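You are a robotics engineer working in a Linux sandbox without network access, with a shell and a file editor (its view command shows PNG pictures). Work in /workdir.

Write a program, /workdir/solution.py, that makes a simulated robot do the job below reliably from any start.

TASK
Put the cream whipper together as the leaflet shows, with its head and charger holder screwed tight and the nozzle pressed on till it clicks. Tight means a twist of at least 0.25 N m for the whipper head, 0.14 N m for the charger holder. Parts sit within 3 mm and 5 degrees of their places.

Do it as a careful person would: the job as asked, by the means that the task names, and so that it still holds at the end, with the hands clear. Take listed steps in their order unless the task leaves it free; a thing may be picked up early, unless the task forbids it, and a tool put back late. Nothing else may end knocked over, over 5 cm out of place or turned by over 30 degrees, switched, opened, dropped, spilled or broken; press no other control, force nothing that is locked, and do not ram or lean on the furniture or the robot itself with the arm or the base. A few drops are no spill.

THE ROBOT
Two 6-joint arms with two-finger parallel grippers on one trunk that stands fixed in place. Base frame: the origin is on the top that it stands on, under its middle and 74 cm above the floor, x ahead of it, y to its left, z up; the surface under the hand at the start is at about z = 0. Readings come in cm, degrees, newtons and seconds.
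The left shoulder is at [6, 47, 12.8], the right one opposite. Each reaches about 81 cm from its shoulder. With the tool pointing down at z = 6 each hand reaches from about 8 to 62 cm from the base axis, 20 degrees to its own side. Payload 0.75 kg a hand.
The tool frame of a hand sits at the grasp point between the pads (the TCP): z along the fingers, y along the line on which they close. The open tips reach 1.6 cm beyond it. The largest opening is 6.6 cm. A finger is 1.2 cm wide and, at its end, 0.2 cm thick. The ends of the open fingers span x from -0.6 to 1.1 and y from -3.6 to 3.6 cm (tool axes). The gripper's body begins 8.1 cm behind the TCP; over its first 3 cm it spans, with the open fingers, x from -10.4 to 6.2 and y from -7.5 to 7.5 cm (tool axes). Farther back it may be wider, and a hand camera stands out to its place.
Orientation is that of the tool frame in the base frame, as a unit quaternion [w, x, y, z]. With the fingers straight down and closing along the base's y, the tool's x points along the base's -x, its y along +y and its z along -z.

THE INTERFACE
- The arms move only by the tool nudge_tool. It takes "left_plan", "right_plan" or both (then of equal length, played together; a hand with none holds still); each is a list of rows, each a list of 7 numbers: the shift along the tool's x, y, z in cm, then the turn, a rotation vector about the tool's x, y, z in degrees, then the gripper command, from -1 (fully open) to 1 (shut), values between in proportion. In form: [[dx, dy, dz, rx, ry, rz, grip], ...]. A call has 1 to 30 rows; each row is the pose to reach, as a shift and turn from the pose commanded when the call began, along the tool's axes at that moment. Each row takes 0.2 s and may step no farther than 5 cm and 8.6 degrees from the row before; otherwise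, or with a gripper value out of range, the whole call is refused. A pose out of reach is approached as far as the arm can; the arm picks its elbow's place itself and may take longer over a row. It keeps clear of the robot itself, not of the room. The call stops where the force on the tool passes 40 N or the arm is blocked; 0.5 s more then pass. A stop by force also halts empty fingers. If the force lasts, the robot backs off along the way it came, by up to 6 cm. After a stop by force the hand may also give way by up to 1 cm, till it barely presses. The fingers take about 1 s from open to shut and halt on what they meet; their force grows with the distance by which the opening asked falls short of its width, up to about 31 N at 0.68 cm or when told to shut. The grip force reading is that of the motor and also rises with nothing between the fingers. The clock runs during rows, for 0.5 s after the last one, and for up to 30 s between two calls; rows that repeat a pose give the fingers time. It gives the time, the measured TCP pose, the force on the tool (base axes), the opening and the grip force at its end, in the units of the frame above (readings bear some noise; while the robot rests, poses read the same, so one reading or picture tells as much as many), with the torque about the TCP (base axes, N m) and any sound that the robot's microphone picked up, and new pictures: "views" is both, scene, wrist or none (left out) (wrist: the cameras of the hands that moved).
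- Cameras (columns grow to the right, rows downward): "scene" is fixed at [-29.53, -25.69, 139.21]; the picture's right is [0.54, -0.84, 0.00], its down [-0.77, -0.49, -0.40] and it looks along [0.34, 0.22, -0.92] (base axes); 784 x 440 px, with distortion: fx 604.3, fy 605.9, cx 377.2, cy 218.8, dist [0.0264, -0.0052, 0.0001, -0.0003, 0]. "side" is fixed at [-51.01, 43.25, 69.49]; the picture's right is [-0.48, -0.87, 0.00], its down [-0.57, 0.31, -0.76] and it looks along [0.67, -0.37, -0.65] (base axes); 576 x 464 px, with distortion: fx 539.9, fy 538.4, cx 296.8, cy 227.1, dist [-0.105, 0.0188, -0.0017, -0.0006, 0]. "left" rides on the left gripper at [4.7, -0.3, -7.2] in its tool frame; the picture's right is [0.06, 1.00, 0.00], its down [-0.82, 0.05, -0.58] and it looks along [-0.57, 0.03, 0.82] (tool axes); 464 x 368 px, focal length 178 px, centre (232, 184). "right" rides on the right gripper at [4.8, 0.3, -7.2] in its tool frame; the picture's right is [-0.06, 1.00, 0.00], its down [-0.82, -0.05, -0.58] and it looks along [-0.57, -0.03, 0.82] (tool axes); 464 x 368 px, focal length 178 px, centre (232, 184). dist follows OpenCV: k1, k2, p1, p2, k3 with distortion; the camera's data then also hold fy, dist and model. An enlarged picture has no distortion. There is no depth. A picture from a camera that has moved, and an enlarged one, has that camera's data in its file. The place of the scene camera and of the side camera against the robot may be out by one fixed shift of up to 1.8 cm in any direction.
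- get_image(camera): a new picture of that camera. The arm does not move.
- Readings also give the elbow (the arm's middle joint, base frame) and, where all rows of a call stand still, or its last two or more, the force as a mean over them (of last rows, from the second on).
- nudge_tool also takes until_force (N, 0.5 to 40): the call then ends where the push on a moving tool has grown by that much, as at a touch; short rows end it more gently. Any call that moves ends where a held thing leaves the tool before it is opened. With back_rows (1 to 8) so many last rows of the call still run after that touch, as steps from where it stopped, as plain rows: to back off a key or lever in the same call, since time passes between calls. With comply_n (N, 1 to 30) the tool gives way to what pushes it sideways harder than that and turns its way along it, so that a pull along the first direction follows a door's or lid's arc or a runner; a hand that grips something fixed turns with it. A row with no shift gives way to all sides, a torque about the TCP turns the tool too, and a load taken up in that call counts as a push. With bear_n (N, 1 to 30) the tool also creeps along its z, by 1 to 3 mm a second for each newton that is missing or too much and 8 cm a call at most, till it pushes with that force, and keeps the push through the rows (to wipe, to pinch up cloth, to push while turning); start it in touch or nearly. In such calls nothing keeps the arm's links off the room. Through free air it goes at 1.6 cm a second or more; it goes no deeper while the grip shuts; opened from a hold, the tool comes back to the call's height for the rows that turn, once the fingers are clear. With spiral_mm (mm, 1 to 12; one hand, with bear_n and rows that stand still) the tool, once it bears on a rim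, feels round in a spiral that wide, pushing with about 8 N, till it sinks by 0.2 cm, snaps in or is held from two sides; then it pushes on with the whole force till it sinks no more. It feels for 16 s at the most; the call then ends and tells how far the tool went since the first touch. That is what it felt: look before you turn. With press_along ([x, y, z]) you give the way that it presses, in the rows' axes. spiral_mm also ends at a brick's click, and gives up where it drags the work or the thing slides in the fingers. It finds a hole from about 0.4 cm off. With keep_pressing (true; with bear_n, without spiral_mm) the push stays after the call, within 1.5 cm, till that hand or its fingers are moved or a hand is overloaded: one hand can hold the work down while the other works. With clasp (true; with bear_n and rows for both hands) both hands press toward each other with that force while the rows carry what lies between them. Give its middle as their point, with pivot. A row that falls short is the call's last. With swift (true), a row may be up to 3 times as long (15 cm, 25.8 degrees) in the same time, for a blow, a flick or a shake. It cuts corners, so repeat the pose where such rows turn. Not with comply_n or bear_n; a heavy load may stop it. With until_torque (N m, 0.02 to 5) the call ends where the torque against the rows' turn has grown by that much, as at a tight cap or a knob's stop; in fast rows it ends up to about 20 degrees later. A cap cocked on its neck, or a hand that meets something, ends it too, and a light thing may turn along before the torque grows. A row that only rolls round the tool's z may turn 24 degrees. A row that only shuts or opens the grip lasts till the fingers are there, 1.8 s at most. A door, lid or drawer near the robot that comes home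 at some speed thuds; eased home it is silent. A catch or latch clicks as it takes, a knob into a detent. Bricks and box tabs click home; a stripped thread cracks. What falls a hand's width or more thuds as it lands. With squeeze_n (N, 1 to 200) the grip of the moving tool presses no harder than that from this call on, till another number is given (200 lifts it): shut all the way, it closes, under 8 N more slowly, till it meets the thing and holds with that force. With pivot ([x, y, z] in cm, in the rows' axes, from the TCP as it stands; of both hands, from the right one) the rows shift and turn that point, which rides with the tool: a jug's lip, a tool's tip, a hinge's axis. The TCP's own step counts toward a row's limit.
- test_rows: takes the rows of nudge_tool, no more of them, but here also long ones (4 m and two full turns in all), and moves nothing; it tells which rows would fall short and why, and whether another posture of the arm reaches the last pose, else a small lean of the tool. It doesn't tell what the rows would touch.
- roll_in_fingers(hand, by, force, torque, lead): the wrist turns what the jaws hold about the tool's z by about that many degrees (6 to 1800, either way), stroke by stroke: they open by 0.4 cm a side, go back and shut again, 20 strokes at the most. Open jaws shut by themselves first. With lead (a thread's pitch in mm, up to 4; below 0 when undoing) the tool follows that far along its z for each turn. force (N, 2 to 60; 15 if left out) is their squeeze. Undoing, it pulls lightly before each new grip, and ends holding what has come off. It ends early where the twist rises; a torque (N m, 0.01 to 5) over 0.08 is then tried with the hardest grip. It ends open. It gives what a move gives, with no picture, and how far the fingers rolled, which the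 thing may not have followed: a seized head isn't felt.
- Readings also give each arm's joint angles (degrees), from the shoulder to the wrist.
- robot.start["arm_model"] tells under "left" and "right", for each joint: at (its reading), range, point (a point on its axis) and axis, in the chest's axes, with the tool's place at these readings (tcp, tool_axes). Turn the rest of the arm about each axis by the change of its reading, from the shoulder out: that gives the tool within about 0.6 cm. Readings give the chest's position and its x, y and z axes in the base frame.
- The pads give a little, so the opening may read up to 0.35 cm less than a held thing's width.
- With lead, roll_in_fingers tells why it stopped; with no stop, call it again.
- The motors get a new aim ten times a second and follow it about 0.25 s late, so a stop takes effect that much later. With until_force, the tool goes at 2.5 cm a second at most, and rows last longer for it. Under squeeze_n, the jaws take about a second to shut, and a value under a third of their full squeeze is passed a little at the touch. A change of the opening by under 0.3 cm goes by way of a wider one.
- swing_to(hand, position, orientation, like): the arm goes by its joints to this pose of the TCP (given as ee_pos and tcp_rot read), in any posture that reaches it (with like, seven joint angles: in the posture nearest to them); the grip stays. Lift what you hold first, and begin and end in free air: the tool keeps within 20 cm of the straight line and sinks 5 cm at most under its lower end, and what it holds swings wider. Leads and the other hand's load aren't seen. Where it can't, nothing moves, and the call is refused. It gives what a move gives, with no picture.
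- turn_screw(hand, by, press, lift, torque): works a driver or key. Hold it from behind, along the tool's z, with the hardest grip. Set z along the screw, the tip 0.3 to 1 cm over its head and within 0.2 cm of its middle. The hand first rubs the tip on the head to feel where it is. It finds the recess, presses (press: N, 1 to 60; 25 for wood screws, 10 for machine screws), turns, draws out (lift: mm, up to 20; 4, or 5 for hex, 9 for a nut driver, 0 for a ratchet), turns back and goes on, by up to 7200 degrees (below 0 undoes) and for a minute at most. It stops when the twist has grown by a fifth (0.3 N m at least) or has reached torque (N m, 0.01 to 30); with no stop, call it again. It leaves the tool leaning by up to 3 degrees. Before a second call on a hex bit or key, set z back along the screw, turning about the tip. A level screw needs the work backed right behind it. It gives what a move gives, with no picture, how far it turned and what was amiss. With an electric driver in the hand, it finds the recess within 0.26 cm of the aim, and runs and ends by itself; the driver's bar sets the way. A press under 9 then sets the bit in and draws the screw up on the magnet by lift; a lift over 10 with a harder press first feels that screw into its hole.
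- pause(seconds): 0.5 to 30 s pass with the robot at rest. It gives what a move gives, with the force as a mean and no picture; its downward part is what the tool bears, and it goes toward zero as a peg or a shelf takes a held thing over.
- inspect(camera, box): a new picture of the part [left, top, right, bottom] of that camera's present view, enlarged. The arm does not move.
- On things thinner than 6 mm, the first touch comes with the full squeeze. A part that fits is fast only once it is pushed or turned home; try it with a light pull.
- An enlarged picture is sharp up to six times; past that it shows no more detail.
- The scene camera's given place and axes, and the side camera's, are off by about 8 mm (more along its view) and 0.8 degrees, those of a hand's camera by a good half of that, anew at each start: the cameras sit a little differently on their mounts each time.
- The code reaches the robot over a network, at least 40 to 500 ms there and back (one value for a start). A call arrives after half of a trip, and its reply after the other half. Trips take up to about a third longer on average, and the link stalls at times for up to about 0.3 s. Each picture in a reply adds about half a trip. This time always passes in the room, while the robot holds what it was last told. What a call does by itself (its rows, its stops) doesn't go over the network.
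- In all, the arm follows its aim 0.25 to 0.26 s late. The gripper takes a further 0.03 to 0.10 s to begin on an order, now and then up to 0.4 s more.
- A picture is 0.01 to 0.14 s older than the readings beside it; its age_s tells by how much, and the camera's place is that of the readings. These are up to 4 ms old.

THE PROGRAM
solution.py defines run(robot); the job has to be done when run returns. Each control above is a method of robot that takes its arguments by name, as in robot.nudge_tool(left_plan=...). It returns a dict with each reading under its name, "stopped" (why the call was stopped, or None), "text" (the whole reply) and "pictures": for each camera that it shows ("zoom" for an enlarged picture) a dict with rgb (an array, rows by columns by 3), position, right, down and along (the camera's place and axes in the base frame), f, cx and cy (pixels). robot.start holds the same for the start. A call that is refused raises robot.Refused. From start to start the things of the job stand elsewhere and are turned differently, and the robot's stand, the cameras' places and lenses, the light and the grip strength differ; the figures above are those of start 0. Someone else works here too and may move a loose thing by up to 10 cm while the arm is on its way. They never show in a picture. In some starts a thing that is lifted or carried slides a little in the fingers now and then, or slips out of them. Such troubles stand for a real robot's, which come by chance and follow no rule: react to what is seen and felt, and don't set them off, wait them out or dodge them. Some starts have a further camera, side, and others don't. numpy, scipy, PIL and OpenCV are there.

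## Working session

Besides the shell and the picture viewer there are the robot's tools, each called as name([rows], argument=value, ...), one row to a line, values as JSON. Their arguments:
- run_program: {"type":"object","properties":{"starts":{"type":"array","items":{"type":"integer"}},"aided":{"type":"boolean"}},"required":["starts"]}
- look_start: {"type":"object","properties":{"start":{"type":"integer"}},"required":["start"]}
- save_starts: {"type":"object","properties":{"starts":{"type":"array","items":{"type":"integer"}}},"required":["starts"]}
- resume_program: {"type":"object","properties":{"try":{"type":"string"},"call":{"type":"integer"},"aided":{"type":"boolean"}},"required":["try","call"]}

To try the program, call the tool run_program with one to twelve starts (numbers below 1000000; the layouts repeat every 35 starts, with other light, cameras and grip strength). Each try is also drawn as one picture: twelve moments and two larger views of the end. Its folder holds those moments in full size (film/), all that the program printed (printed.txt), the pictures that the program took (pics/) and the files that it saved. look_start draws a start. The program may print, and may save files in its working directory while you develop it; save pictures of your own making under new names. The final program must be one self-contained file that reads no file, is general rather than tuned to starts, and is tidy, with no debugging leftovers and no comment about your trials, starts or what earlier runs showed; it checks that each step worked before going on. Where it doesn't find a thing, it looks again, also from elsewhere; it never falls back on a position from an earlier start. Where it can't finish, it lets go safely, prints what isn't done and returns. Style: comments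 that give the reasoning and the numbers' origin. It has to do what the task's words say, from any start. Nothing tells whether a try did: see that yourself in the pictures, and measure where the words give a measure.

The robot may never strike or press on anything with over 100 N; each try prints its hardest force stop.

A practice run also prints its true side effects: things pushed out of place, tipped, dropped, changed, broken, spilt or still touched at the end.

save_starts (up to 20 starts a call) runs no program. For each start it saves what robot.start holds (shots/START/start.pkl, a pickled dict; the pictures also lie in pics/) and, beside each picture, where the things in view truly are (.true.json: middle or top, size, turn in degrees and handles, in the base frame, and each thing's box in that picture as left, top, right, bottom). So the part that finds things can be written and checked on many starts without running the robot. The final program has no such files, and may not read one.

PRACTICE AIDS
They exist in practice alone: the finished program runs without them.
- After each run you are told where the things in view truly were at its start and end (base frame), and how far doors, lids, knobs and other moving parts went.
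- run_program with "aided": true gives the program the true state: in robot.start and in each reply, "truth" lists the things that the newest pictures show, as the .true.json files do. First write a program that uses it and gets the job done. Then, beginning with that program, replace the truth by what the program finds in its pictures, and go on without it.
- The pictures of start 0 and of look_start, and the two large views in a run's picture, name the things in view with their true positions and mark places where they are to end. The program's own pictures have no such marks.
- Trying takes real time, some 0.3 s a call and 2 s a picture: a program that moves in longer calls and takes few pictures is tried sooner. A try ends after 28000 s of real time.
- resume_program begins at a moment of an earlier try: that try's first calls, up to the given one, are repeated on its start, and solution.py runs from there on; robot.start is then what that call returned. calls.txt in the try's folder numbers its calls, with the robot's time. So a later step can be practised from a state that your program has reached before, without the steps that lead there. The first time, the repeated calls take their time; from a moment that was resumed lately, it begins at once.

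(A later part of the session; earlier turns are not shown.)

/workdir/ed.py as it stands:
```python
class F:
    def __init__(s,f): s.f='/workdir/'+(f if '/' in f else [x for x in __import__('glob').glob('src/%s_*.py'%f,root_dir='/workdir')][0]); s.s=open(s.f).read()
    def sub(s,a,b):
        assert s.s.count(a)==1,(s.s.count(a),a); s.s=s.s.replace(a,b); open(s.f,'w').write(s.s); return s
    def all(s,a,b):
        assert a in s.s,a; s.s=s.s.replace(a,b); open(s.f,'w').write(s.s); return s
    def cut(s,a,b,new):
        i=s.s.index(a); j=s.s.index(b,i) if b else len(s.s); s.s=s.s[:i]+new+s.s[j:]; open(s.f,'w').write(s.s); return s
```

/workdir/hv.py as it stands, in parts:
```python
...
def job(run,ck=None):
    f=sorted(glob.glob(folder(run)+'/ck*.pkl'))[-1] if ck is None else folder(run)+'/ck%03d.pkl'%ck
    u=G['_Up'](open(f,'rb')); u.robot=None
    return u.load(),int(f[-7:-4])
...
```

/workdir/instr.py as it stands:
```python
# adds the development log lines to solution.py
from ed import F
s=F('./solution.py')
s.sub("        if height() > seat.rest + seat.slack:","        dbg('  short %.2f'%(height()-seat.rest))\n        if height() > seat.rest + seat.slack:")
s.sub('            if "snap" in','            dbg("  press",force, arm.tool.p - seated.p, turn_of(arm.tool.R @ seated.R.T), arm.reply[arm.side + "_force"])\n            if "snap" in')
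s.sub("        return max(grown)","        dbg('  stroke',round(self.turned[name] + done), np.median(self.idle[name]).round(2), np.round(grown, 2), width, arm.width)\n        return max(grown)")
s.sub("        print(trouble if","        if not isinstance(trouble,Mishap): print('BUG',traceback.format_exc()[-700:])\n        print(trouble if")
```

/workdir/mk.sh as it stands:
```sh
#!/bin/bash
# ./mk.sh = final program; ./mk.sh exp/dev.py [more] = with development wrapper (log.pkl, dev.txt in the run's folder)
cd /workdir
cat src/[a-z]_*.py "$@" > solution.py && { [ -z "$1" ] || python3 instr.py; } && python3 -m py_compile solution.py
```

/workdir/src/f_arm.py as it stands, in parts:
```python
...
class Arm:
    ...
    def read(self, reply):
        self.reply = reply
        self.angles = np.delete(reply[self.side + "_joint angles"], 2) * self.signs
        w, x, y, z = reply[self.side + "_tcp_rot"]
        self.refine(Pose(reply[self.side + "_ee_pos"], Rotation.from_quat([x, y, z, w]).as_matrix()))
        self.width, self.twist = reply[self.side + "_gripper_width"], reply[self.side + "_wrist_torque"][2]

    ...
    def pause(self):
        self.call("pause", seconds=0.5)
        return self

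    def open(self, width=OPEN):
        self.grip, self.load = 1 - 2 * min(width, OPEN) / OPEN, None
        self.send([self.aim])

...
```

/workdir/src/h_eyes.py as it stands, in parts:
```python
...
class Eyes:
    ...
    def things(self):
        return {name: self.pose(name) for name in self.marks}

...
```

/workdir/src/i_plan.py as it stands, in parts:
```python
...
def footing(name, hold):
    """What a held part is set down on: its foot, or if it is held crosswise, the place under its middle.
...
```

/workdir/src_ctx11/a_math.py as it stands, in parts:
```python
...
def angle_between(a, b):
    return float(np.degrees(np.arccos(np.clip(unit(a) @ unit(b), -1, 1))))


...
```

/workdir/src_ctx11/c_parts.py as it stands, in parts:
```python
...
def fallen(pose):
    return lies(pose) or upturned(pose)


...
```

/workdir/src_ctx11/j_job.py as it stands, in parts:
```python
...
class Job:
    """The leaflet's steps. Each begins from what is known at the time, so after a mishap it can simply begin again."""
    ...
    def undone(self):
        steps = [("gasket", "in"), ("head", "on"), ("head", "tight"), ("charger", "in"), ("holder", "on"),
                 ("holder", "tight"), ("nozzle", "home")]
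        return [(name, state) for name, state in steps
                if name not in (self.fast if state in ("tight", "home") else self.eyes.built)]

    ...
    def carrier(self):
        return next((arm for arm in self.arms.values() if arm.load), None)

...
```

```bash
cd /workdir && cat src/j_job.py src/z_run.py
```

```text
# ---------------------------------------------------------------- the job

# Where the right hand looks from (x, y, heading); the left one mirrors them. The first three calibrate the arm.
LOOKOUTS = ((16, -29, 90), (9, -18, 30), (22, -15, 150), (-3, -22, 115), (14, -19, -40), (4, -18, -150), (22, -4, 60))


class Job:
    """The leaflet's steps. Each begins from what is known at the time, so after a mishap it can simply begin again."""

    def __init__(self, robot):
        survey = Survey()
        self.robot, self.arms = robot, {side: Arm(robot, side, survey) for side in SHOULDER}
        self.eyes = Eyes(robot, survey, self.arms)
        self.plan = Planner(self.arms, self.eyes)
        self.calibrated = False
        self.worker = self.site = None  # the arm that turns and presses, and where the bottle stood when it was chosen
        self.helper = self.way_out = None  # the arm that holds the bottle just now, and the poses by which it came
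        self.turned = {name: 0.0 for name in THREADS}
        self.idle = {name: [0.05] * 3 for name in THREADS}  # torque readings while a part ran freely: friction
        self.fast = set()  # the parts that are tight or clicked home

    def undone(self):
        steps = [("gasket", "in"), ("head", "on"), ("head", "tight"), ("charger", "in"), ("holder", "on"),
                 ("holder", "tight"), ("nozzle", "home")]
        return [(name, state) for name, state in steps
                if name not in (self.fast if state in ("tight", "home") else self.eyes.built)]

    def report(self):
        if self.undone():
            print("not done: " + ", ".join(" ".join(step) for step in self.undone()))
        elif self.eyes.top in self.eyes.lost():
            print("the whipper was put together, but is no longer seen standing")
        else:
            print("the whipper is together")

    def carrier(self):
        return next((arm for arm in self.arms.values() if arm.load), None)

    def advance(self):
        """Do the next step, or what is needed before it."""
        name, state = self.undone()[0]
        lost, arm = self.eyes.lost(), self.carrier()
        if not self.calibrated:
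            self.take_stock()
        elif arm and not (arm.load == name and arm.firm and arm in self.plan.fitters(name, self.worker)):
            self.plan.useless.append((arm, arm.load, arm.hold))
            self.stow(arm)
        elif name in lost or self.eyes.top in lost:
            self.seek(name, self.eyes.top)
        elif self.site is None or norm(self.eyes.pose("bottle").p - self.site) > 2:
            self.choose_site()
        elif state == "tight":
            self.screw(name)
        else:
            self.bring(name)

    # ------------------------------------------------------------ getting about

    def route(self, arm, goal):
        if np.abs(arm.angles - goal).max() > 1.5:
            arm.swing(self.plan.room(arm, self.eyes.things()).route(goal))

    def travel(self, arm, pose, like=PARK):
        """Round everything to a pose, with the wrist bent as in like."""
        goal = arm.solve([pose], like)
        if goal is None or not bent(goal[0], like):
            raise Mishap(f"a pose is out of the {arm.side} arm's reach")
        if home(arm.angles) is not like:
            self.park(arm)
            arm.flip()
        self.route(arm, goal[0])

    def park(self, *arms):
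        for arm in arms:
            if arm is self.helper:
                self.release()
            self.route(arm, home(arm.angles))

    def lookouts(self, arm):
        """Level hand poses over the table, with their headings."""
        mirror = -1 if arm.side == "left" else 1
        return [Pose((x, mirror * y, 0), hand(mirror * heading)) for x, y, heading in LOOKOUTS]

    def look_from(self, arm, lookout):
        room = self.plan.room(arm, self.eyes.things())
        for pose in (lookout.moved(24 * UP), lookout.moved(31 * UP)):
            if room.gap(arm.solve([pose], PARK), OPEN) > 3.5:  # so far may an arm be off before it is calibrated
                self.travel(arm, pose)
                self.eyes.look(arm)
                return

    def take_stock(self):
        self.park(*self.arms.values())
        self.eyes.scan()
        for arm in self.arms.values():
            for lookout in self.lookouts(arm)[:3]:
                self.look_from(arm, lookout)
            self.park(arm)
        self.calibrated = True
        if self.eyes.lost():
            self.seek(*self.eyes.lost())

    def seek(self, *names):
        """Look for things with the fixed cameras, then with the hands from all round, beginning where they were last."""
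        def missing():
            return [name for name in self.eyes.lost() if name in names]

        self.park(*self.arms.values())
        self.eyes.scan()
        last = next((self.eyes.upset[name].p for name in missing() if name in self.eyes.upset), np.zeros(3))
        for arm in sorted(self.arms.values(), key=lambda arm: norm(last - SHOULDER[arm.side])):
            for lookout in sorted(self.lookouts(arm), key=lambda pose: norm(pose((-10, 0, 0)) - last)):
                if missing():
                    self.look_from(arm, lookout)
            self.park(arm)
        if missing():
            name = missing()[-1]
            if name in SEATS and name == self.eyes.top and name not in self.fast:
                self.eyes.remove(name)  # it may have come off, so the whipper is next sought without it
            raise Mishap(f"the {name} is nowhere to be seen")

    def choose_site(self):
        self.park(*self.arms.values())
        self.worker, spot = self.plan.site(self.eyes.things())
        if spot is not None:
            if self.carrier():
                return self.stow(self.carrier())
            way = self.plan.fetch("bottle", self.eyes.things(), self.arms.values(), spot=spot)
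            self.pick(way)
            self.put(way.arm, spot)
        self.site = self.eyes.pose("bottle").p
        print(f"the {self.worker.side} arm builds the whipper at {self.site[:2].round()}")

    # ------------------------------------------------------------ taking and setting down

    def close_on(self, arm, name):
        arm.shut()
        if abs(arm.width - GRIPS[name].width) > 0.25:
            self.eyes.forget(name)
            raise Mishap(f"the fingers closed to {arm.width:.1f} cm, which is not the {name}")

    def pick(self, way):
        name, arm, eyes, grip = way.name, way.arm, self.eyes, GRIPS[way.name]
        planned, slant = eyes.pose(name), -way.tool.axis[2]
        near = (SHAPES[name].height - grip.height + 1.4) / slant  # the tips just clear of its top

        def tool(back=0.0):
            return backed(grasp(name, eyes.pose(name), way.tool.R), back)

        self.plan.failed.append((arm, way.tool))  # till it has worked
        self.park(*[other for other in self.arms.values() if other not in (arm, self.helper)])
        self.travel(arm, tool(way.hover))
        arm.open(opening_for(name))
        for back in (way.hover, near):
            arm.go(tool(back), within=0.6 if back > near else 0.15)
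            if lies(planned) and name in LYING:  # the view is mostly too flat to place it, but the pads will roll it into line
                eyes.look(arm)
            else:
                eyes.sight(arm, name)
            room, change = self.plan.room(arm, without(eyes.things(), name)), planned.inv() @ eyes.pose(name)
            if (norm(change.p) > 1.5 or room.gap(arm.solve(line(arm.tool, tool())), arm.width) < 0.2
                    or angle_between(change.axis, UP) > 10 or name == "head" and abs(change.yaw) > 10):
                raise Mishap(f"the {name} has to be taken another way")
        arm.go(tool(near), within=0.12)
        arm.go(tool(), step=1.0, within=0.1)
        self.close_on(arm, name)
        self.plan.failed.pop()
        hold = arm.tool.inv() @ eyes.pose(name)
        arm.load, arm.firm, arm.balks = name, True, 0
        square, pinch = between(hold.axis, hold.axis * (1, 0, 1)) @ hold.R, hold(grip.height * UP) * (1, 0, 1)
        arm.hold = Pose(pinch, square) @ Pose(-grip.height * UP)  # the pads have centred and squared it
        if name in SEATS and name in eyes.built:
            eyes.remove(name)
        eyes.forget(name)
        eyes.in_hand(arm, eyes.take(arm.side), fresh=True)
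        arm.go(arm.tool.moved(2 * UP), step=0.7)
        eyes.look(arm)
        if arm.hold.inv()(PAD)[2] > grip.limit:
            arm.firm = False
            raise Mishap(f"the {name} hangs too low in the fingers to be carried")
        arm.go(arm.tool.moved((way.hover * slant - 2) * UP))
        if lies(planned) and name == "bottle":  # its weight has swung it down
            eyes.look(arm)

    def let_go(self, arm, name):
        arm.open(opening_for(name))
        arm.back_off()

    def taken(self, spot, name):
        solids = self.eyes.obstacles(self.eyes.things())
        return any(solid.distance(pose.inv()(spot + 0.5 * UP)) < SHAPES[name].radius + 0.5 for solid, pose in solids)

    def put(self, arm, spot):
        """Carry the load to a spot of the table and set it down there."""
        cost, heading = self.plan.setting(arm, arm.load, arm.hold, self.eyes.things(), spot=spot)
        if cost == np.inf:
            raise Mishap(f"the {arm.load} can't be put down there")
        self.travel(arm, carrying(footing(arm.load, arm.hold), heading, spot + 10 * UP))
        self.eyes.look(arm)
        if self.taken(spot, arm.load):
            raise Mishap(f"the spot for the {arm.load} is taken")
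        self.set_down(arm, heading, spot)

    def set_down(self, arm, heading, spot):
        name, eyes, foot = arm.load, self.eyes, footing(arm.load, arm.hold)
        arm.go(carrying(foot, heading, spot + np.clip(arm.tool(foot.p)[2], 0.3, 1.2) * UP), step=1.5)
        for depth in (0.05, 0.2, 0.35):  # the joints' friction may leave it hanging a little above the table
            arm.go(carrying(foot, heading, spot - depth * UP), step=0.3, touching=True)
            if arm.tool(foot.p)[2] < 0.08 + 0.1 * (name == "gasket"):  # the tips that hold it may meet the table first
                break
        arm.relax()
        eyes.expect(name, resting(name, arm.carried), 0.2)
        self.let_go(arm, name)
        if crosswise(arm.hold):
            eyes.forget(name)  # it may roll
        else:
            eyes.sight(arm, name)

    def stow(self, arm):
        """Set the load on the table: straight below if it is still low, else on a free spot nearby."""
        foot, things = arm.tool @ footing(arm.load, arm.hold), self.eyes.things()
        if foot.p[2] < 4 and angle_between(foot.axis, UP) < 30 and not self.taken(foot.p * (1, 1, 0), arm.load):
            return self.set_down(arm, bearing(arm.tool.R[:, 1]) - 90, foot.p * (1, 1, 0))
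        spots = sorted(self.plan.free_spots(things, 6), key=lambda spot: norm(spot - foot.p))[:60:3]
        if not spots:
            raise Mishap(f"there is no spot for the {arm.load}")
        self.put(arm, min(spots, key=lambda spot: self.plan.setting(arm, arm.load, arm.hold, things, spot=spot)[0]
                          + norm(spot - foot.p) / 10))

    def bring(self, name):
        """Fetch a part and set it on the whipper, or first on a spot of the table from which that is easier."""
        if not self.carrier():
            things, worker = self.eyes.things(), self.worker
            way = self.plan.delivery(name, things, worker)
            if not way:
                self.site = None if name == "gasket" else self.site  # so far the bottle can be moved out of the way
                raise Mishap(f"the {name} can't be brought to the whipper")
            if self.helper:
                meanwhile = self.plan.fetch(name, things, [worker], beside=self.helper.angles)
                if meanwhile and meanwhile.cost < way.cost + 1:
                    way = meanwhile
                else:
                    self.park(worker, self.helper)
            self.pick(way)
            if way.spot is not None:
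                return self.put(way.arm, way.spot)
        if name == "nozzle":
            self.steady()
        self.mount(self.carrier(), name)

    # ------------------------------------------------------------ putting a part on the whipper

    def mount(self, arm, name):
        eyes, seat, planned = self.eyes, SEATS[name], arm.hold
        cost, heading = self.plan.setting(arm, name, arm.hold, eyes.things())
        if cost == np.inf:
            arm.firm = False
            raise Mishap(f"the {name} can't be set on as it is held")

        def tool(z, aside=0.05):  # the hand camera's slanted view places a seat 0.5 mm too near
            return carrying(arm.hold, heading, seat_point(name, eyes.things(), z), aside)

        def height():
            return arm.carried.p[2] - eyes.built[seat.on]

        self.plan.failed.append((arm, tool(seat.rest)))  # till it has worked
        aside = peek(name, arm.hold, eyes.things(), heading)
        self.travel(arm, tool(seat.over + 3, aside))
        eyes.look(arm)
        arm.go(tool(seat.over + 1.2, aside), within=0.3)
        eyes.sight(arm, "gasket" if name == "head" else seat.on)
        if angle_between(arm.hold.axis, planned.axis) > 5:
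            raise Mishap(f"the {name} has to be set on another way")
        if name == "head":
            eyes.expect("bottle", Pose(eyes.pose("gasket").p * (1, 1, 0)), 0.05)
        arm.go(tool(seat.over + 0.7), within=0.07)
        # Short steps, for as long as the part follows them, keep the force under about 8 N wherever it lands.
        # The tips that hold the gasket meet the rim before it does.
        lowest = seat.rest + 0.1 if name == "gasket" else seat.rest - 0.3
        for z in np.linspace(seat.over + 0.7, lowest, int((seat.over + 0.7 - lowest) / 0.45) + 2)[1:]:
            arm.go(tool(z), step=0.2, touching=True)
            if height() > z + 0.45:
                break
        if height() > seat.rest + seat.slack:
            arm.balks += 1
            arm.firm = arm.balks < 2 + (name == "charger")
            raise Mishap(f"the {name} stopped {height() - seat.rest:.1f} cm above its seat")
        if name == "nozzle":
            self.press(arm, tool(seat.rest))
        self.plan.failed.pop()
        z = eyes.built[seat.on] + seat.rest - 0.55 * (name == "nozzle")
        eyes.add(name, Pose((*seat_point(name, eyes.things(), 0)[:2], z), spin(arm.carried.yaw)))
        self.turned[name] = 0.0
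        self.let_go(arm, name)
        if name not in eyes.look(arm) and name not in self.fast:
            eyes.remove(name)
            raise Mishap(f"the {name} does not show in its seat")
        if name == "gasket":
            self.settle(arm)

    def settle(self, arm):
        """A gasket that was 1.5 mm off hangs with one edge on the rim. The shut fingers draw it to its low side."""
        eyes, above = self.eyes, arm.tool
        for reach in (1.15, 1.3, 1.45):  # the hole's radius, less the fingers', and a little more each time
            self.travel(arm, self.plan.viewpoint(arm, eyes.pose("gasket")(GASKET.height * UP)))
            axis = eyes.gasket_axis(arm)
            if angle_between(axis, UP) < 4:  # hanging, it leans by 5 degrees or more
                return
            print(f"the gasket sits askew by {angle_between(axis, UP):.0f} degrees")
            self.travel(arm, above)
            eyes.sight(arm, "gasket")
            inside = Pose(eyes.pose("bottle").p + 13.9 * UP, above.R) @ Pose((-0.28, 0, 0.7 - TIP))
            arm.shut()
            arm.go(inside.moved(2 * UP), within=0.1)
            for pose in (inside, inside.moved(reach * unit(axis * (1, 1, 0))), inside, inside.moved(2 * UP)):
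                arm.go(pose, step=0.3, touching=True)
            arm.go(above)
            arm.open()
            eyes.loosen()

    def press(self, arm, seated):
        """Push the nozzle down, a little harder each time, till it is heard to click.

        The soft arm buckles under the push and would leave the nozzle leaning, so it is steered back over the stem.
        """
        force, steer, after = 4, np.zeros(3), 0
        while force <= 30 and after < 5:
            miss = (seated.p - arm.tool.p) * (1, 1, 0)
            if after and norm(miss) < 0.07:
                break
            steer += 0.7 * miss
            goal = seated.moved(steer + (arm.tool.p[2] - 0.1 - seated.p[2]) * UP)
            arm.follow(arm.solve([goal]), push=-force * UP, rest=1)
            if "snap" in arm.reply["text"] or "click" in arm.reply["text"]:
                self.fast.add("nozzle")
            after += "nozzle" in self.fast
            force += 0 if after else 2
        arm.relax()
        if "nozzle" not in self.fast:
            arm.firm = False
            raise Mishap("the nozzle did not click")

    # ------------------------------------------------------------ holding the bottle and screwing

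    def steady(self):
        """The other arm takes the bottle from the side, as it would otherwise spin or tip."""
        if self.helper:
            return
        arm, eyes = self.plan.other(self.worker), self.eyes
        self.park(self.worker)
        cost, heading = self.plan.steadying(arm, eyes.things())
        if cost == np.inf:
            self.site = None
            raise Mishap("the bottle can't be held where it stands")
        arm.open()
        self.travel(arm, stance(eyes.pose("bottle"), heading)[0], READY)
        for i in (1, 2):
            arm.go(stance(eyes.pose("bottle"), heading)[i], within=0.3)
            eyes.sight_flank(arm)
        poses = stance(eyes.pose("bottle"), heading)
        arm.go(backed(poses[3], 4.5), within=0.1)
        self.helper, self.way_out = arm, poses[2::-1]
        arm.go(poses[3], step=0.7)
        arm.shut()
        eyes.loosen()
        if abs(arm.width - 6) > 0.3:
            raise Mishap("the fingers did not close on the bottle")

    def release(self):
        arm, self.helper = self.helper, None
        arm.open()
        for pose in self.way_out:
            arm.go(pose, step=1.2)
        self.eyes.loosen()

    def screw(self, name):
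        """Turn a part down its thread stroke by stroke, until the wrist feels the twist asked for."""
        arm, eyes, thread = self.worker, self.eyes, THREADS[name]
        self.steady()
        clear = SHAPES[name].height - GRIPS[name].height + 1.3
        outward = bearing(eyes.pose(name).p - SHOULDER[arm.side])

        def tool(lift):  # as far back as the wrist can roll, with the fingers beside the lever
            poses = [grasp(name, eyes.pose(name), hand(outward + back)) for back in range(160, -30, -5)]
            return next(pose for pose in poses if name != "head" or misses_lever(pose, eyes.pose(name))).moved(lift * UP)

        self.travel(arm, tool(clear + 2))
        arm.open(opening_for(name))
        above = True
        while name not in self.fast:
            if self.turned[name] > thread.travel + 400:
                raise Mishap(f"the {name} does not get tight")
            if above:
                arm.go(tool(clear), within=0.3)
                eyes.sight(arm, name)
                arm.go(tool(clear), within=0.1)
            arm.go(tool(0), step=1.0, within=0.1)
            self.close_on(arm, name)
            before = arm.angles[5]
            try:
                twist = self.stroke(arm, name)
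            finally:
                turned = arm.angles[5] - before
                self.turned[name] += turned
            seat = SEATS[name]
            z = eyes.built[seat.on] + seat.rest - thread.lead * min(self.turned[name], thread.travel) / 360
            eyes.add(name, Pose((*eyes.pose(name).p[:2], z), spin(eyes.pose(name).yaw - turned)))
            if twist >= thread.enough:
                if self.turned[name] < thread.travel - 150:
                    raise Mishap(f"the {name} jams before it is down")
                self.fast.add(name)
            arm.open(opening_for(name))
            above = name == "head" or name in self.fast
            arm.go(arm.tool.moved(clear * above * UP), step=1.2)
            if name not in self.fast:  # the roll back is longer than half a turn, so it goes by the joints
                arm.swing(arm.solve([tool(clear * above)], PARK))
        eyes.look(arm)

    def stroke(self, arm, name):
        """Roll as far as the wrist goes or until the part is tight; returns by how much the twist has grown (N m).

        Past its seat the head gains 0.065 N m a degree and soon squirts out of the pads. So the roll goes by single
        steps, each with a reading: at its beginning, where the seat is due, and wherever the twist has begun to grow.
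        """
        thread, start, roll, axis, width = THREADS[name], arm.tool, arm.angles[5], self.eyes.pose(name).p, arm.width

        def roll_through(degrees, **options):  # about the part's own axis, sinking with the thread
            poses = [Pose(axis - thread.lead * d / 360 * UP, spin(-d)) @ Pose(-axis) @ start for d in degrees]
            return arm.follow(arm.solve(poses), touching=True, **options)

        end, due = 160 - roll, thread.travel - 15 - self.turned[name]
        done, wary, grown = 0.0, 5.0, [0.0]
        while done < end + 10 * (grown[-1] > 0.07):
            if done >= wary and grown[-1] < 0.07 and not due <= done < due + 40:
                goal, step = (min(due, end), 7.5) if done < due else (end, 2.5)
                if roll_through([*np.arange(done + step, goal, step), goal], until_torque=0.13):
                    done = goal
                else:
                    done = arm.angles[5] - roll
                    wary = done + 12
                continue
            done += np.clip((thread.aim - grown[-1]) / thread.slope, 1, 3)
            roll_through([done])
            twist = (arm.twist + arm.pause().twist) / 2
            grown.append(twist - np.median(self.idle[name]))
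            if grown[-1] < 0.07:
                self.idle[name].append(twist)
            slipping = arm.width < width - 0.05 or max(grown[-2:]) < max(grown)
            if grown[-1] >= thread.aim or slipping and max(grown) > 0.6 * thread.aim:
                break
        arm.relax()
        return max(grown)

    # ------------------------------------------------------------ mishaps

    def regroup(self):
        """Free the hands from whatever they touch, keeping a part that is still held."""
        for name, pose in self.eyes.things().items():
            if lies(pose):  # it rolls at a touch
                self.eyes.forget(name)
        for arm in self.arms.values():
            if arm is self.helper:
                continue
            if arm.load and arm.pause().width < GRIPS[arm.load].width - 0.6:
                arm.load = None
            if not arm.load:
                arm.open(max(arm.width + 2, 4))
                if arm.tool.p[2] < 24:
                    arm.back_off()
            elif arm.load in SEATS and SEATS[arm.load].on in self.eyes.marks:
                seat = SEATS[arm.load]
                below = seat_point(arm.load, self.eyes.things(), seat.over + 2) - arm.carried.p
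                if norm(below[:2]) < 2 and below[2] > 0:
                    arm.go(arm.tool.moved(below[2] * UP), step=1.0)


def attempt(action, *arguments):
    """Whether an action went through. Whatever stops it, the hands must still be freed and parked."""
    try:
        action(*arguments)
        return True
    except Exception as trouble:
        print(trouble if isinstance(trouble, Mishap) else repr(trouble))
        return False


def run(robot):
    job, mishaps = Job(robot), 0
    for _ in range(60):  # an untroubled job takes about ten steps
        if not job.undone() or mishaps == 15:
            break
        if not attempt(job.advance):
            mishaps += 1
            attempt(job.regroup) or attempt(job.regroup)
    for _ in range(5):
        if job.carrier() and not attempt(job.stow, job.carrier()):
            attempt(job.regroup)
    for arm in sorted(job.arms.values(), key=lambda arm: arm is job.helper):
        attempt(job.park, arm)
    attempt(job.eyes.scan)
    job.report()
```

```bash
cd /workdir && grep -n "def resting" -A 16 src/*.py | cut -d- -f3- ; grep -n "^def fallen\|^def lies\|^def upturned" -A 4 src/*.py | cut -d- -f3-; cat t78.py; cat src/g_find.py
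```

```text
src/c_parts.py:188:def resting(name, pose, z=0.0):
    """The nearest pose in which a part can rest: lying, upside down, or upright with its foot at height z."""
    if lies(pose) and name in LYING:
        return lying(name, pose(SHAPES[name].middle), bearing(pose.axis))
    if fallen(pose) and name == "head":
        return Pose((*pose.p[:2], np.interp(angle_between(pose.axis, UP), ATTITUDES[:, 0], ATTITUDES[:, 2])), pose.R)
    if upturned(pose):
        return Pose((*pose.p[:2], SHAPES[name].height), pitch(180))
    return Pose((*pose.p[:2], z), spin(pose.yaw))


def seat_point(name, things, z):
    return things[SEATS[name].on]((*SEATS[name].at, z))
src/c_parts.py:163:def lies(pose):
    return abs(pose.axis[2]) < 0.4


src/c_parts.py:167:def upturned(pose):
    return pose.axis[2] <= -0.4


src/c_parts.py:171:def fallen(pose):
    return lies(pose) or upturned(pose)


def looks(name, pose):
from hv import *
for run,ck in ((('043_start112',143),('041_start74',186),('041_start74',226)),(('042_start89',155),('038_start52',128)))[int(sys.argv[1])]:
    J,_=job(run,ck); E=J.eyes; P=J.plan; T=E.things(); H=T['head']; t=time.time()
    w=P.delivery('head',T,J.worker)
    if not w: print(run,None); continue
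    hold=w.tool.inv()@H; print(run,'tilt %.0f'%angle_between(H.axis,UP),w.arm.side,'cost %.1f lean %.0f'%(w.cost,angle_between(w.tool.axis,-UP)),w.spot,'-> %.0f'%angle_between(footing('head',hold).axis,hold.axis),'%.0fs'%(time.time()-t),flush=True)


# ---------------------------------------------------------------- finding things in a picture

SPOTS = grid(np.arange(-22, 48, 0.5), np.arange(-50, 50, 0.5))


def in_sight(view, spots, offset):
    """The spots over which the picture shows the point at an offset, unhidden."""
    spots = spots[view.inside(view.pixels(spots + offset)) & ((spots - view.pose.p) @ view.pose.axis > 1)]
    for solid, pose in view.covers:
        spots = spots[~solid.hides(pose.inv()(spots + offset), pose.inv()(view.pose.p))]
    return spots


def standing(view, name, spots, others=(), count=3):
    """Fits of a thing standing on the likeliest of the spots; match tells how well its colour is there."""
    shape, fits = SHAPES[name], []
    spots = in_sight(view, spots[colour_match(view, shape, spots) > 0.2], shape.middle)
    match = colour_match(view, shape, spots)
    for i in peaks(spots, match, 2.0, 0.5 * match.max(initial=0), count):
        pose, reach = Pose(spots[i]), 0.6 * view.scale(spots[i] + shape.middle) + 1
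        if not shape.round:
            pose = best_yaw(view, shape, pose, reach, others)
        fits.append(fit(view, shape, pose, [0.6, 0.6, 0.15, 0.5, 0.5, 8], reach, others))
        fits[-1].match = match[i]
    return fits


def steep(view, points):
    """Whether a view looks down on these points by over 50 degrees. In a flatter one, lying looks much like standing."""
    return unit(view.pose.p - points)[..., 2] > 0.77


def credit(name, found):
    """A fit's merit, raised or lowered by what should be black in it. That tells apart two ends that look much the same."""
    if name not in BLACK:
        return found.merit
    view, points = found.view, BLACK[name]
    points = found.pose(points[~found.shape.hides(points, found.pose.inv()(view.pose.p))])
    return found.merit + 0.04 * np.nansum(view.sample(view.tint("dark"), points[:, None]) - 0.5)


def toppled(view, name, spots, others=(), count=2):
    """Fits of a part lying on the likeliest of the spots, in any direction and either way round."""
    height, _, shape = LYING[name]
    flat, end, side = copy.copy(shape), shape.height / 2 + 0.9, 1.5 * shape.radius + 0.3
    flat.colour = (shape.colour[0], box(np.linspace(-0.33, 0.33, 5) * shape.height, (-0.4 * height, 0.4 * height), (height,)),
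                   np.r_[box((-end, end), (-0.5, 0.5), (height,)), box((-end / 2, 0, end / 2), (-side, side), (height,))])
    tinted = view.sample(view.tint(shape.colour[0]), (spots + height * UP)[:, None])[:, 0] > 0.4
    spots, directions = in_sight(view, spots[tinted & steep(view, spots)], height * UP), range(0, 180, 15)
    matches = np.array([colour_match(view, flat, spots, direction) for direction in directions])
    match, fits = matches.max(0), []
    for i in peaks(spots, match, 3.0, max(0.2, 0.5 * match.max(initial=0)), count):
        doubt, ways = max(0.6, shape.radius - 0.8), []
        reach = doubt * view.scale(spots[i]) + 1
        for direction in directions[matches[:, i].argmax()] + vec(0, 180):
            pose = max((lying(name, spots[i], direction + off) for off in range(-28, 29, 4)),
                       key=lambda pose: rough_merit(view, shape, pose, reach, others))
            ways.append(fit(view, shape, pose, [doubt, doubt, 0.05, 0.3, 0.3, 8], reach, others))
        fits.append(max(ways, key=lambda found: credit(name, found)))
        fits[-1].match = match[i]
    return fits


def tumbled(view, spots, others=(), count=2):
    """Fits of the head on the likeliest of the spots, as far as another attitude suits it better than the upright one."""
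    shape, fits = FALLEN_HEAD, []
    spots = in_sight(view, spots[colour_match(view, shape, spots) > 0.45], shape.middle)
    match = colour_match(view, shape, spots)
    for i in peaks(spots, match, 3.0, 0, count):
        reach, ways = 1.1 * view.scale(spots[i]), []
        for (tilt, down, _), quarter in product(ATTITUDES, np.arange(0, 360, 15).reshape(4, -1)):
            poses = [resting("head", Pose(spots[i], spin(yaw) @ pitch(tilt) @ spin(-down)) @ Pose(-shape.middle))
                     for yaw in quarter]
            pose = max(poses, key=lambda pose: rough_merit(view, shape, pose, reach, others, reach / 3.3))
            ways.append(fit(view, shape, pose, [1, 1, 0.1, 2, 2, 8], reach, others))
        best = max(ways, key=lambda found: credit("head", found))
        if lies(best.pose):  # on its side it may also rest with the lever in the air, rolled any way
            ends = best.pose, best.pose @ Pose(HEAD_TOP * UP, pitch(180))
            rolled = [end @ Pose(R=spin(roll)) for end in ends for roll in range(0, 360, 8)]
            pose = max(rolled, key=lambda pose: credit("head", Fit(view, shape, pose, Outline(view, shape, pose, others))))
            best = fit(view, shape, pose, [0.3, 0.3, 0.1, 2, 2, 2], 0, others)
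        best.match = match[i]
        fits.append(best)
    return [found for found in fits if fallen(found.pose)]


def sure(name, found):
    """Whether a find counts. Look-alikes of fallen parts score up to 0.38, and the small ones need 6 pixels a cm."""
    if fallen(found.pose):
        return found.score > 0.42 and (name == "bottle" or found.view.scale(found.pose.p) > 6)
    return found.score > SURE[name]


def right_way_up(found):
    """A close fit of the gasket, turned over if need be: its top is evenly bright, but its underside has a dark step.

    Across the ring the brightness varies by up to 0.13 in the one case and by at least 0.33 in the other.
    """
    view, middle = found.view, found.pose(GASKET.middle)
    if view.scale(middle) < 9 or found.shown < 0.5:
        return found
    ring = middle + hoops(*[(r, 0.55) for r in np.linspace(1.75, 2.15, 5)], n=24).reshape(5, -1, 3)
    blue = view.sample(view.rgb[..., 2].astype(np.float32), ring)
    if (np.nanmedian(1 - blue.min(0) / np.maximum(blue.max(0), 1)) > 0.23) == upturned(found.pose):
        return found
    over = found.pose @ Pose(GASKET.height * UP, pitch(180))
    return fit(view, GASKET, over, [0.3, 0.3, 0.1, 0.5, 0.5, 4], 0.4 * view.scale(middle))


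def rough_merit(view, shape, pose, reach, others, spacing=2.5):
    outline = Outline(view, shape, pose, others, spacing)
    return outline.best_shift(reach, np.clip(reach / 6, 0.8, 2.5))[1] if len(outline) > 8 else 0


def best_yaw(view, shape, pose, reach, others=()):
    turned = [Pose(pose.p, spin(yaw)) for yaw in range(0, 360, 12)]
    return max(turned, key=lambda pose: rough_merit(view, shape, pose, reach, others))


def slid_in_hand(view, shape, hold, most):
    """The best fit of a held part that may have slid down between the pads and swivelled by up to most degrees."""
    guesses = [Pose(PAD, pitch(swivel)) @ Pose(-PAD) @ hold @ Pose(-slide * UP)
               for slide in np.arange(0, shape.height - hold.inv()(PAD)[2] + 0.1, 0.45) for swivel in range(-most, most + 1, 12)]
    fits = [fit(view, shape, pose, [0.1, 0.005, 0.25, 0.03, 5, 0.03 if shape.round else 4], 0.3 * view.scale(pose(shape.middle)),
                origin=pose.inv()(PAD), axes=between(-UP, pose.axis)) for pose in guesses]
    return max(fits, key=lambda found: found.all_round, default=None)


def find_leaflet(view):
    """It stands beyond the parts, facing the robot, or behind the post, facing the same way as the robot."""
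    best, pose = 0, None
    for yaw in (*range(-117, -60, 3), *range(63, 120, 3)):
        spots = grid(np.arange(28, 56) if yaw < 0 else np.arange(-36, -10), np.arange(-28, 29))
        match = colour_match(view, LEAFLET, spots, yaw)
        if match.max() > best:
            best, pose = match.max(), Pose(spots[match.argmax()], spin(yaw))
    if pose is None:
        return None
    found = fit(view, LEAFLET, pose, [1, 1, 0.1, 0.2, 0.2, 3], 1.5 * view.scale(pose.p))
    found.match = best
    return found


def find_table(view):
    """The table as a solid: the convex hull of all that has its colour, apart from specks."""
    bare = view.sample(view.tint("table"), SPOTS[:, None]).reshape(len(np.unique(SPOTS[:, 0])), -1) > 0.5
    labels, _ = ndimage.label(ndimage.binary_opening(bare, np.ones((5, 5))))
    areas = np.bincount(labels.ravel())
    spots = SPOTS[((labels > 0) & (areas[labels] > 0.2 * areas[1:].max(initial=0))).ravel()]
    return Hull(np.r_[spots - 50 * UP, spots + 50 * UP]) if len(spots) > 2000 else None
```

```bash
cd /workdir && cat src/h_eyes.py
```

```text
# ---------------------------------------------------------------- keeping track of the things

class Eyes:
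    """Where everything is. Each picture checks the things in it, and looks for those that have gone missing."""

    def __init__(self, robot, survey, arms):
        self.robot, self.survey, self.arms = robot, survey, arms
        self.marks = {}  # the things whose place is known, with their landmarks
        self.built = {"bottle": 0.0}  # the parts of the whipper so far, with the heights of their feet
        self.upset = {}  # the things that were taken up or have gone missing, with their last poses
        self.leaflet = self.table = None
        pictures = robot.start["pictures"]
        self.fixed = [name for name in ("scene", "side") if name in pictures]
        for name in self.fixed:
            survey.add_camera(name, View(pictures[name]).given)
        for side, arm in arms.items():
            survey.add_camera(side, arm.reading.inv() @ View(pictures[side]).given)
        for side in arms:
            self.sight_fingers(self.view(side, pictures[side]))
        self.overview(self.view("scene", pictures["scene"]))

    def pose(self, name):
        if name not in self.marks:
            raise Mishap(f"the {name} is not where it was")
        return self.survey.mark(self.marks[name])

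    def things(self):
        return {name: self.pose(name) for name in self.marks}

    def expect(self, name, pose, spread=20.0, rise=0.003):
        """From now on the thing is taken to be at this pose, give or take spread sideways and rise in height."""
        self.marks[name] = self.survey.add_mark(pose, spread, rise)
        self.upset.pop(name, None)

    def forget(self, name):
        """The thing has to be found anew; if it is a part of the whipper, the whole whipper has."""
        for part in self.marks.keys() & (self.built if name in self.built else [name]):
            self.upset[part] = self.pose(part)
            del self.marks[part]

    def loosen(self):
        """The whipper may have been nudged."""
        for name in [name for name in self.showing() if name in self.marks]:
            self.expect(name, Pose((*self.pose(name).p[:2], self.built[name]), self.pose(name).R), 0.25)

    def add(self, name, pose):
        """A part has been put on the whipper."""
        self.built[name] = pose.p[2]
        self.expect(name, pose, 0.15)
        for hidden in self.built.keys() - self.showing():
            self.marks.pop(hidden, None)

    def remove(self, name):
        """A part is not on the whipper after all."""
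        del self.built[name]
        self.forget(name)
        for part in self.showing() if "bottle" in self.marks else ():
            if part not in self.marks:
                self.expect(part, self.pose(SEATS[part].on) @ Pose((*SEATS[part].at, SEATS[part].rest)), 0.15)

    def showing(self):
        """The whipper's parts but for the gasket under the head and the charger in the holder."""
        return [name for name in self.built if dict(gasket="head", charger="holder").get(name) not in self.built]

    @property
    def top(self):
        """The whipper's uppermost large part, by which it is found."""
        return [name for name in self.built if name in ("bottle", "gasket", "head")][-1]

    @property
    def next(self):
        return next((name for name in SEATS if name not in self.built), None)

    def lost(self):
        held = [arm.load for arm in self.arms.values()]
        return [name for name in SHAPES if name not in self.marks and name not in held
                and (name not in self.built or name == self.top)]

    def solids(self, things):
        solids = [(HULLS[name], pose) for name, pose in things.items()] + [(hull, Pose()) for hull in FIXED]
        if "head" in things:
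            solids.append((HULLS["lever"], things["head"]))
        return solids + ([(HULLS["leaflet"], self.leaflet.pose)] if self.leaflet else [])

    def obstacles(self, things):
        """What an arm keeps clear of: also the last place of a missing thing, as it may well still be there."""
        return self.solids({**without(self.upset, *[arm.load for arm in self.arms.values()]), **things})

    def view(self, camera, picture):
        view = View(picture)
        view.name, view.angles = camera, None
        if camera in self.arms:
            self.arms[camera].refine(view.given @ self.survey.mounts[camera].inv())
            view.angles = self.arms[camera].angles.copy()
        return self.dress(view)

    def dress(self, view):
        """The picture with its camera's pose as now estimated, and with what stands in its way."""
        view = copy.copy(view)
        view.pose, view.covers = self.survey.camera(view.name, view.angles), self.solids({})
        for side, arm in self.arms.items():
            if side == view.name:
                view.covers += [(hull, arm.tool) for hull in finger_hulls(arm.width)]
            else:
                view.covers.append((Balls(arm.balls(arm.angles, arm.width) * (1, 1, 1, 0.85)), Pose()))
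            if arm.load:
                view.covers.append((SHAPES[arm.load], arm.carried))
        return view

    def take(self, camera):
        return self.view(camera, self.robot.get_image(camera=camera)["pictures"][camera])

    def zoom(self, view, point):
        """An enlargement at about 14 pixels per cm around a point."""
        size = vec(view.w, view.h) * view.scale(point) / 14
        corner = np.clip(view.pixels(point) - size / 2, 0, vec(view.w, view.h) - size)
        reply = self.robot.inspect(camera=view.name, box=[int(v) for v in (*corner, *(corner + size))])
        return self.view(view.name, reply["pictures"]["zoom"])

    def sight_fingers(self, view):
        arm = self.arms[view.name]
        view.covers = []
        found = fit(view, finger_edges(arm.width), arm.tool, [0.6] * 3 + [0.4] * 3, 1.3 * view.scale(arm.tool.p),
                    depths=np.arange(-2.1, 2.2, 0.3))
        if found.merit > 0.3:
            self.survey.absorb({"fingers": found})

    def others(self, view, name):
        """The other things, as far as they could hide some of this one."""
        sight = unit(view.pose.p - self.pose(name).p) if name in self.marks else None
        return [(SHAPES[other], self.pose(other)) for other in self.marks if other != name and
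                (sight is None or norm(np.cross(self.pose(other).p - self.pose(name).p, sight)) < 17)]

    def search(self, view, name):
        """Fits of a thing on any spot that no other thing takes up. A part that fell may also be in its seat."""
        family = self.built if name in self.built else [name]
        rest = {other: pose for other, pose in self.things().items() if other not in family}
        spots = SPOTS
        for solid, pose in self.solids(rest):
            spots = spots[solid.distance(pose.inv()(spots + 0.5 * UP)) > 0.6 * SHAPES[name].radius]
        spots = spots + self.built.get(name, 0) * UP
        if name in self.upset and name == self.next and SEATS[name].on in rest:
            spots = np.r_[spots, [seat_point(name, rest, SEATS[name].rest)]]
        others = [(SHAPES[other], rest[other]) for other in rest]
        fits = standing(view, name, spots, others)
        if name in LYING and (name in self.upset or name in self.marks):
            fits += toppled(view, name, spots[spots[:, 2] == 0], others)
        # Upside down, the head passes for upright with a merit of up to 0.36.
        if name == "head" and name not in self.built and (name in self.upset or name in self.marks):
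            fits += [] if any(found.merit > 0.45 for found in fits) else tumbled(view, spots[spots[:, 2] == 0], others)
        return sorted(fits, key=lambda found: -found.score)

    def confirm(self, view, name):
        """A fit of the thing near its known place, False if it should show there but doesn't, None if it is hidden."""
        pose, others = self.pose(name), self.others(view, name)
        shape, find = looks(name, pose), toppled if lies(pose) and name in LYING else standing
        outline = Outline(view, shape, pose, others)
        shown, doubt = len(outline) / outline.total, self.survey.doubt(view, pose(shape.middle), self.marks[name])
        if shown < 0.3 or find is toppled and not steep(view, pose.p):
            return None
        if doubt < 0.45 or fallen(pose) and name not in LYING:
            loose, reach = [doubt + 0.1] * 3 + [0.5, 0.5, 4], 3 * doubt * view.scale(pose.p) + 2
            found = fit(view, shape, pose, loose, reach, others)
            if shape is HEAD and found.merit < 0.55:  # its rim fits however it is turned
                turned = fit(view, shape, best_yaw(view, shape, found.pose, 3, others), loose, reach, others)
                found = turned if turned.merit > found.merit + 0.05 else found
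            if found.merit > 0.28 and found.shown > 0.3:
                return found
        else:
            around = np.arange(-3 * doubt, 3 * doubt + 0.5, 0.5)
            spots = grid(around, around) + (*pose(shape.middle)[:2], self.built.get(name, 0))
            found = max(find(view, name, spots, others, 2), key=lambda found: found.score, default=None)
            if found and sure(name, found):
                return found
        return False if shown > 0.7 else None

    def update(self, view):
        """Use a picture; returns the fits of the things seen in it."""
        answers = {name: self.confirm(view, name) for name in self.marks}
        seen = {name: found for name, found in answers.items() if found}
        odd = self.survey.absorb({self.marks[name]: found for name, found in seen.items()})
        view = self.dress(view)
        for name in SHAPES:
            doubted = answers.get(name) is False or self.marks.get(name) in odd
            if doubted and name in seen and seen[name].merit < 0.55:
                del seen[name]
            if not (name in self.lost() or doubted and (name not in self.built or name == self.top)):
                continue
            fits = self.search(view, name)
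            if fits and sure(name, fits[0]):
                seen[name] = fits[0]
                self.moved(name, fits[0])
            elif doubted and self.gone(view, name):
                print(f"the {name} has gone from its place")
                self.forget(name)
        if "gasket" in seen and "gasket" not in self.built and "gasket" in self.marks:
            found = right_way_up(seen["gasket"])
            if found is not seen["gasket"] and found.merit > 0.28:
                print("the gasket lies " + ("upside down" if upturned(found.pose) else "the right way up"))
                seen["gasket"] = found
                self.pin("gasket", found)
        return seen

    def gone(self, view, name):
        """Whether there is nothing but table where the thing should show."""
        shape, pose = SHAPES[name], self.pose(name)
        known = self.survey.doubt(view, pose(shape.middle), self.marks[name]) < 0.5
        return known and np.nanmean(view.sample(view.tint("table"), pose(shape.colour[1])[None])) > 0.85

    def pin(self, name, found):
        """Let one sighting alone say where a thing is. That cancels the arm's flex in the posture it was taken in."""
        seen = found.outline.local[:, 2].mean() * UP  # its axis, at the height of the edges that show
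        pose = resting(name, found.pose, self.built.get(name, 0))
        self.expect(name, pose.moved((found.pose(seen) - pose(seen)) * (1, 1, 0)))
        self.survey.absorb({self.marks[name]: found})

    def moved(self, name, found):
        if name not in self.built and found.pose.p[2] > 5:
            print(f"the {name} is in its seat")
            return self.add(name, Pose(seat_point(name, self.things(), SEATS[name].rest), spin(found.pose.yaw)))
        if name in self.marks and norm(found.pose.p - self.pose(name).p) > 1:
            print(f"the {name} has moved by {norm(found.pose.p - self.pose(name).p):.1f} cm")
        if fallen(found.pose):
            print(f"the {name} has fallen over")
        self.pin(name, found)
        for part in self.showing() if name in self.built else ():
            if part != name:
                at = SEATS[part].at if part in SEATS else MID
                self.expect(part, self.pose(name) @ Pose((*at, self.built[part] - self.built[name])), 0.15)

    def overview(self, view):
        """Use a picture of a fixed camera, which also shows the leaflet and how far the table goes."""
        view.covers = [cover for cover in view.covers if cover[0] is not HULLS["leaflet"]]
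        found, known = find_leaflet(view), self.leaflet
        if found and found.match > 0.6 and (not known or found.merit * found.match > 0.8 * known.merit * known.match):
            self.leaflet = found
        if view.name == "scene":
            self.table = find_table(view)
        self.update(self.dress(view))

    def scan(self):
        """Look at the table with the fixed cameras, enlarging what might be a missing thing."""
        for camera in self.fixed:
            view = self.take(camera)
            self.overview(view)
            for name in self.lost():
                for found in self.search(view, name):
                    if name in self.lost() and found.match > 0.35:
                        self.update(self.zoom(view, found.pose(SHAPES[name].middle)))
            if self.leaflet and not self.lost():
                break

    def look(self, arm):
        """Use a picture of a hand's camera: first for what it holds, then for what stands around."""
        view = self.take(arm.side)
        if arm.load:
            self.in_hand(arm, view)
        return self.update(self.dress(view))

    def sight(self, arm, name):
        """Look, and place a thing by this picture; returns its fit."""
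        found = self.look(arm).get(name)
        if not found:
            self.forget(name)
            raise Mishap(f"the {name} does not show where it should")
        self.pin(name, found)
        return found

    def sight_flank(self, arm):
        """Place the bottle by its two sides, as the hand sees them that is about to grip it."""
        view, pose = self.take(arm.side), self.pose("bottle")
        found = fit(view, FLANK, pose, [0.5, 0.5, 0.02, 0.3, 0.3, 1], 1.5 * view.scale(pose(FLANK.middle)),
                    depths=(-1, -0.5, 0, 0.5, 1))
        if found.merit < 0.3 or self.survey.absorb({self.marks["bottle"]: found}):
            self.forget("bottle")
            raise Mishap("the bottle does not show where it should")
        self.pin("bottle", found)
        return found

    def gasket_axis(self, arm):
        """The gasket's axis in the neck, fitted without taking it to be upright. It points toward the low side."""
        view, pose = self.sight(arm, "gasket").view, self.pose("gasket")
        guesses = [pose.moved(0.02 * norm(tilt) * UP, tilt) for tilt in (np.zeros(3), *hoops((8, 0), n=4))]
        fits = [fit(view, GASKET_TOP, guess, [0.15, 0.15, 0.3, 5, 5, 0.1], 0.3 * view.scale(pose.p)) for guess in guesses]
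        return max(fits, key=lambda found: found.merit).pose.axis

    def in_hand(self, arm, view, fresh=False):
        """Measure how the load sits; fresh: it has just been gripped and still stands on the table.

        One picture can't tell a shift across the fingers from a slide along them. But a part that still stands has not
        slid, and later it can only slide. The pads keep it centred and square between them all along.
        """
        name, hold, close = arm.load, arm.hold, copy.copy(view)
        shape = FALLEN_HEAD if name == "head" and crosswise(hold) else SHAPES[name].plain()
        close.pose, close.covers = self.survey.mount(arm.side), [(hull, Pose()) for hull in finger_hulls(arm.width)]
        if arm.width < 0.5 * GRIPS[name].width:
            raise Mishap(f"the {name} has slipped out of the fingers")
        loose = [0.12, 0.005, 0.25 if lies(arm.carried) else 0.03, 0.03, 0.3] if fresh else [0.02, 0.005, 0.25, 0.03, 0.6]
        found = fit(close, shape, hold, loose + [0.03 if shape.round else 2], 0.2 * close.scale(hold(shape.middle)),
                    origin=hold.inv()(PAD), axes=between(-UP, hold.axis))
        slid = not fresh and found.all_round < 0.3 and slid_in_hand(close, shape, hold, 72 if name == "bottle" else 24)
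        if slid and slid.all_round > max(0.33, 1.6 * found.all_round):
            print(f"the {name} has slid by {slid.pose.inv()(PAD)[2] - hold.inv()(PAD)[2]:.1f} cm and swivelled by "
                  f"{angle_between(slid.pose.axis, hold.axis):.0f} degrees in the fingers")
            found = slid
        arm.hold = found.pose
        if fresh:
            arm.clarity = found.merit
        elif arm.firm and found.merit < np.clip(0.7 * arm.clarity, 0.1, 0.22):
            arm.firm = False
            raise Mishap(f"the {name} does not show in the fingers as it should")
        return found
```

```bash
cd /workdir && python3 - <<'E'
from ed import F
F('i').sub('''    """A head that is set down tilted by over 50 degrees won't tip onto its foot, and has to be turned once more."""
    tilt = angle_between(footing(name, hold).axis, hold.axis)
    return (tilt / 45) ** 2 if name == "head" and tilt > 50 else 0.0
''','''    """A head that is set down tilted by 40 degrees or more may not tip onto its foot, and has to be turned once more."""
    tilt = angle_between(footing(name, hold).axis, hold.axis)
    return 6 + (tilt / 45) ** 2 if name == "head" and tilt >= 40 else 0.0
''')
F('j').sub('''        self.calibrated = False
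''','''        self.calibrated = False
        self.fruitless = 0  # searches from all round that found nothing
''')
F('j').sub('''sought without it
''','''sought without it
            else:
                self.fruitless += 1
''')
F('z').sub("if not job.undone() or mishaps == 15:","if not job.undone() or mishaps == 15 or job.fruitless == 3:")
E
./mk.sh exp/dev.py; (timeout 500 python3 t78.py 0 > /tmp/a.txt 2>&1 &) ; timeout 500 python3 t78.py 1; sleep 20; cat /tmp/a.txt
```

```text
042_start89 tilt 89 left cost 3.0 lean 0 [12.  0.  0.] -> 30 1s
038_start52 tilt 91 right cost 5.9 lean 0 [  6. -12.   0.] -> 32 6s
043_start112 tilt 147 left cost 14.5 lean 0 [ 4. 12.  0.] -> 88 2s
041_start74 tilt 174 left cost 14.2 lean 36 [ 6. 14.  0.] -> 79 10s
041_start74 tilt 94 left cost 3.0 lean 0 [ 6. 14.  0.] -> 35 1s
```

```bash
cd /workdir && ls runs/044_start112/*.pkl; cat mck.py exp/stop.py; head -3 runs/044_start112/calls.txt | cut -c1-150; sed -n 186,192p runs/044_start112/calls.txt | cut -c1-120
```

```text
runs/044_start112/ck143.pkl
runs/044_start112/ck172.pkl
runs/044_start112/ck189.pkl
runs/044_start112/ck213.pkl
runs/044_start112/ck260.pkl
runs/044_start112/ck304.pkl
runs/044_start112/ck349.pkl
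runs/044_start112/ck393.pkl
runs/044_start112/log.pkl
# mck.py run:call ... : several checkpoints in one dev build, chosen by the arm's joint angles
import sys,glob,base64,pickle
out='_CKS=[\n'
for a in sys.argv[1:]:
    run,c=a.split(':'); d=sorted(glob.glob(f'runs/{run}*'))[0]; L=pickle.load(open(d+'/log.pkl','rb'))
    t=next(L[j][2]['time'] for j in range(min(int(c),len(L)-1),-1,-1) if 'time' in L[j][2])
    out+='(%f,%s,%r),\n'%(t,c,base64.b64encode(open(d+'/ck%03d.pkl'%int(c),'rb').read()).decode()); print(a,t)
out+=''']
_run2=run
def run(robot):
    global _CK
    t=robot.start['time'] if 'time' in robot.start else robot.pause(seconds=.5)['time']
    _,_ST['base'],_CK=min(_CKS,key=lambda c:abs(c[0]-t)); _run2(robot)
'''
open('exp/ck.py','w').write(out)
_adv3=Job.advance
def _adv4(self):
    t=self.eyes.things(); _ST['n']=_ST.get('n',0)+1
    if _ST['n']>1 and not self.carrier() and 'head' in t and ('bottle' in t) and not any(fallen(p) for p in t.values()) or len(_LOG)>260: raise SystemExit('enough')
    _adv3(self)
Job.advance=_adv4
1 8.6 s nudge_tool
2 9.1 s get_image
3 11.5 s inspect
186 718.9 s nudge_tool
187 719.4 s get_image
188 739.0 s nudge_tool
189 743.8 s nudge_tool
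190 752.2 s nudge_tool
191 756.9 s nudge_tool
192 758.1 s nudge_tool
```

```bash
cd /workdir && python3 - <<'E'
import base64
b=base64.b64encode(open('runs/044_start112/ck189.pkl','rb').read()).decode()
open('exp/ck.py','w').write('_CKS=[(743.8,189,%r)]\n'%b+'''
_run2=run
def run(robot):
    global _CK
    t=robot.start['time'] if 'time' in robot.start else robot.pause(seconds=.5)['time']
    _,_ST['base'],_CK=min(_CKS,key=lambda c:abs(c[0]-t)); _run2(robot)
''')
open('exp/stop.py','w').write('''Job.fruitless=0
_adv3=Job.advance
def _adv4(self):
    t=self.eyes.things(); _ST['n']=_ST.get('n',0)+1
    if _ST['n']>1 and not self.carrier() and 'head' in t and ('bottle' in t) and not any(fallen(p) for p in t.values()) or len(_LOG)>70: raise SystemExit('enough')
    _adv3(self)
Job.advance=_adv4
''')
E
./mk.sh exp/dev.py exp/ck.py exp/stop.py
```

```text
(no output)
```

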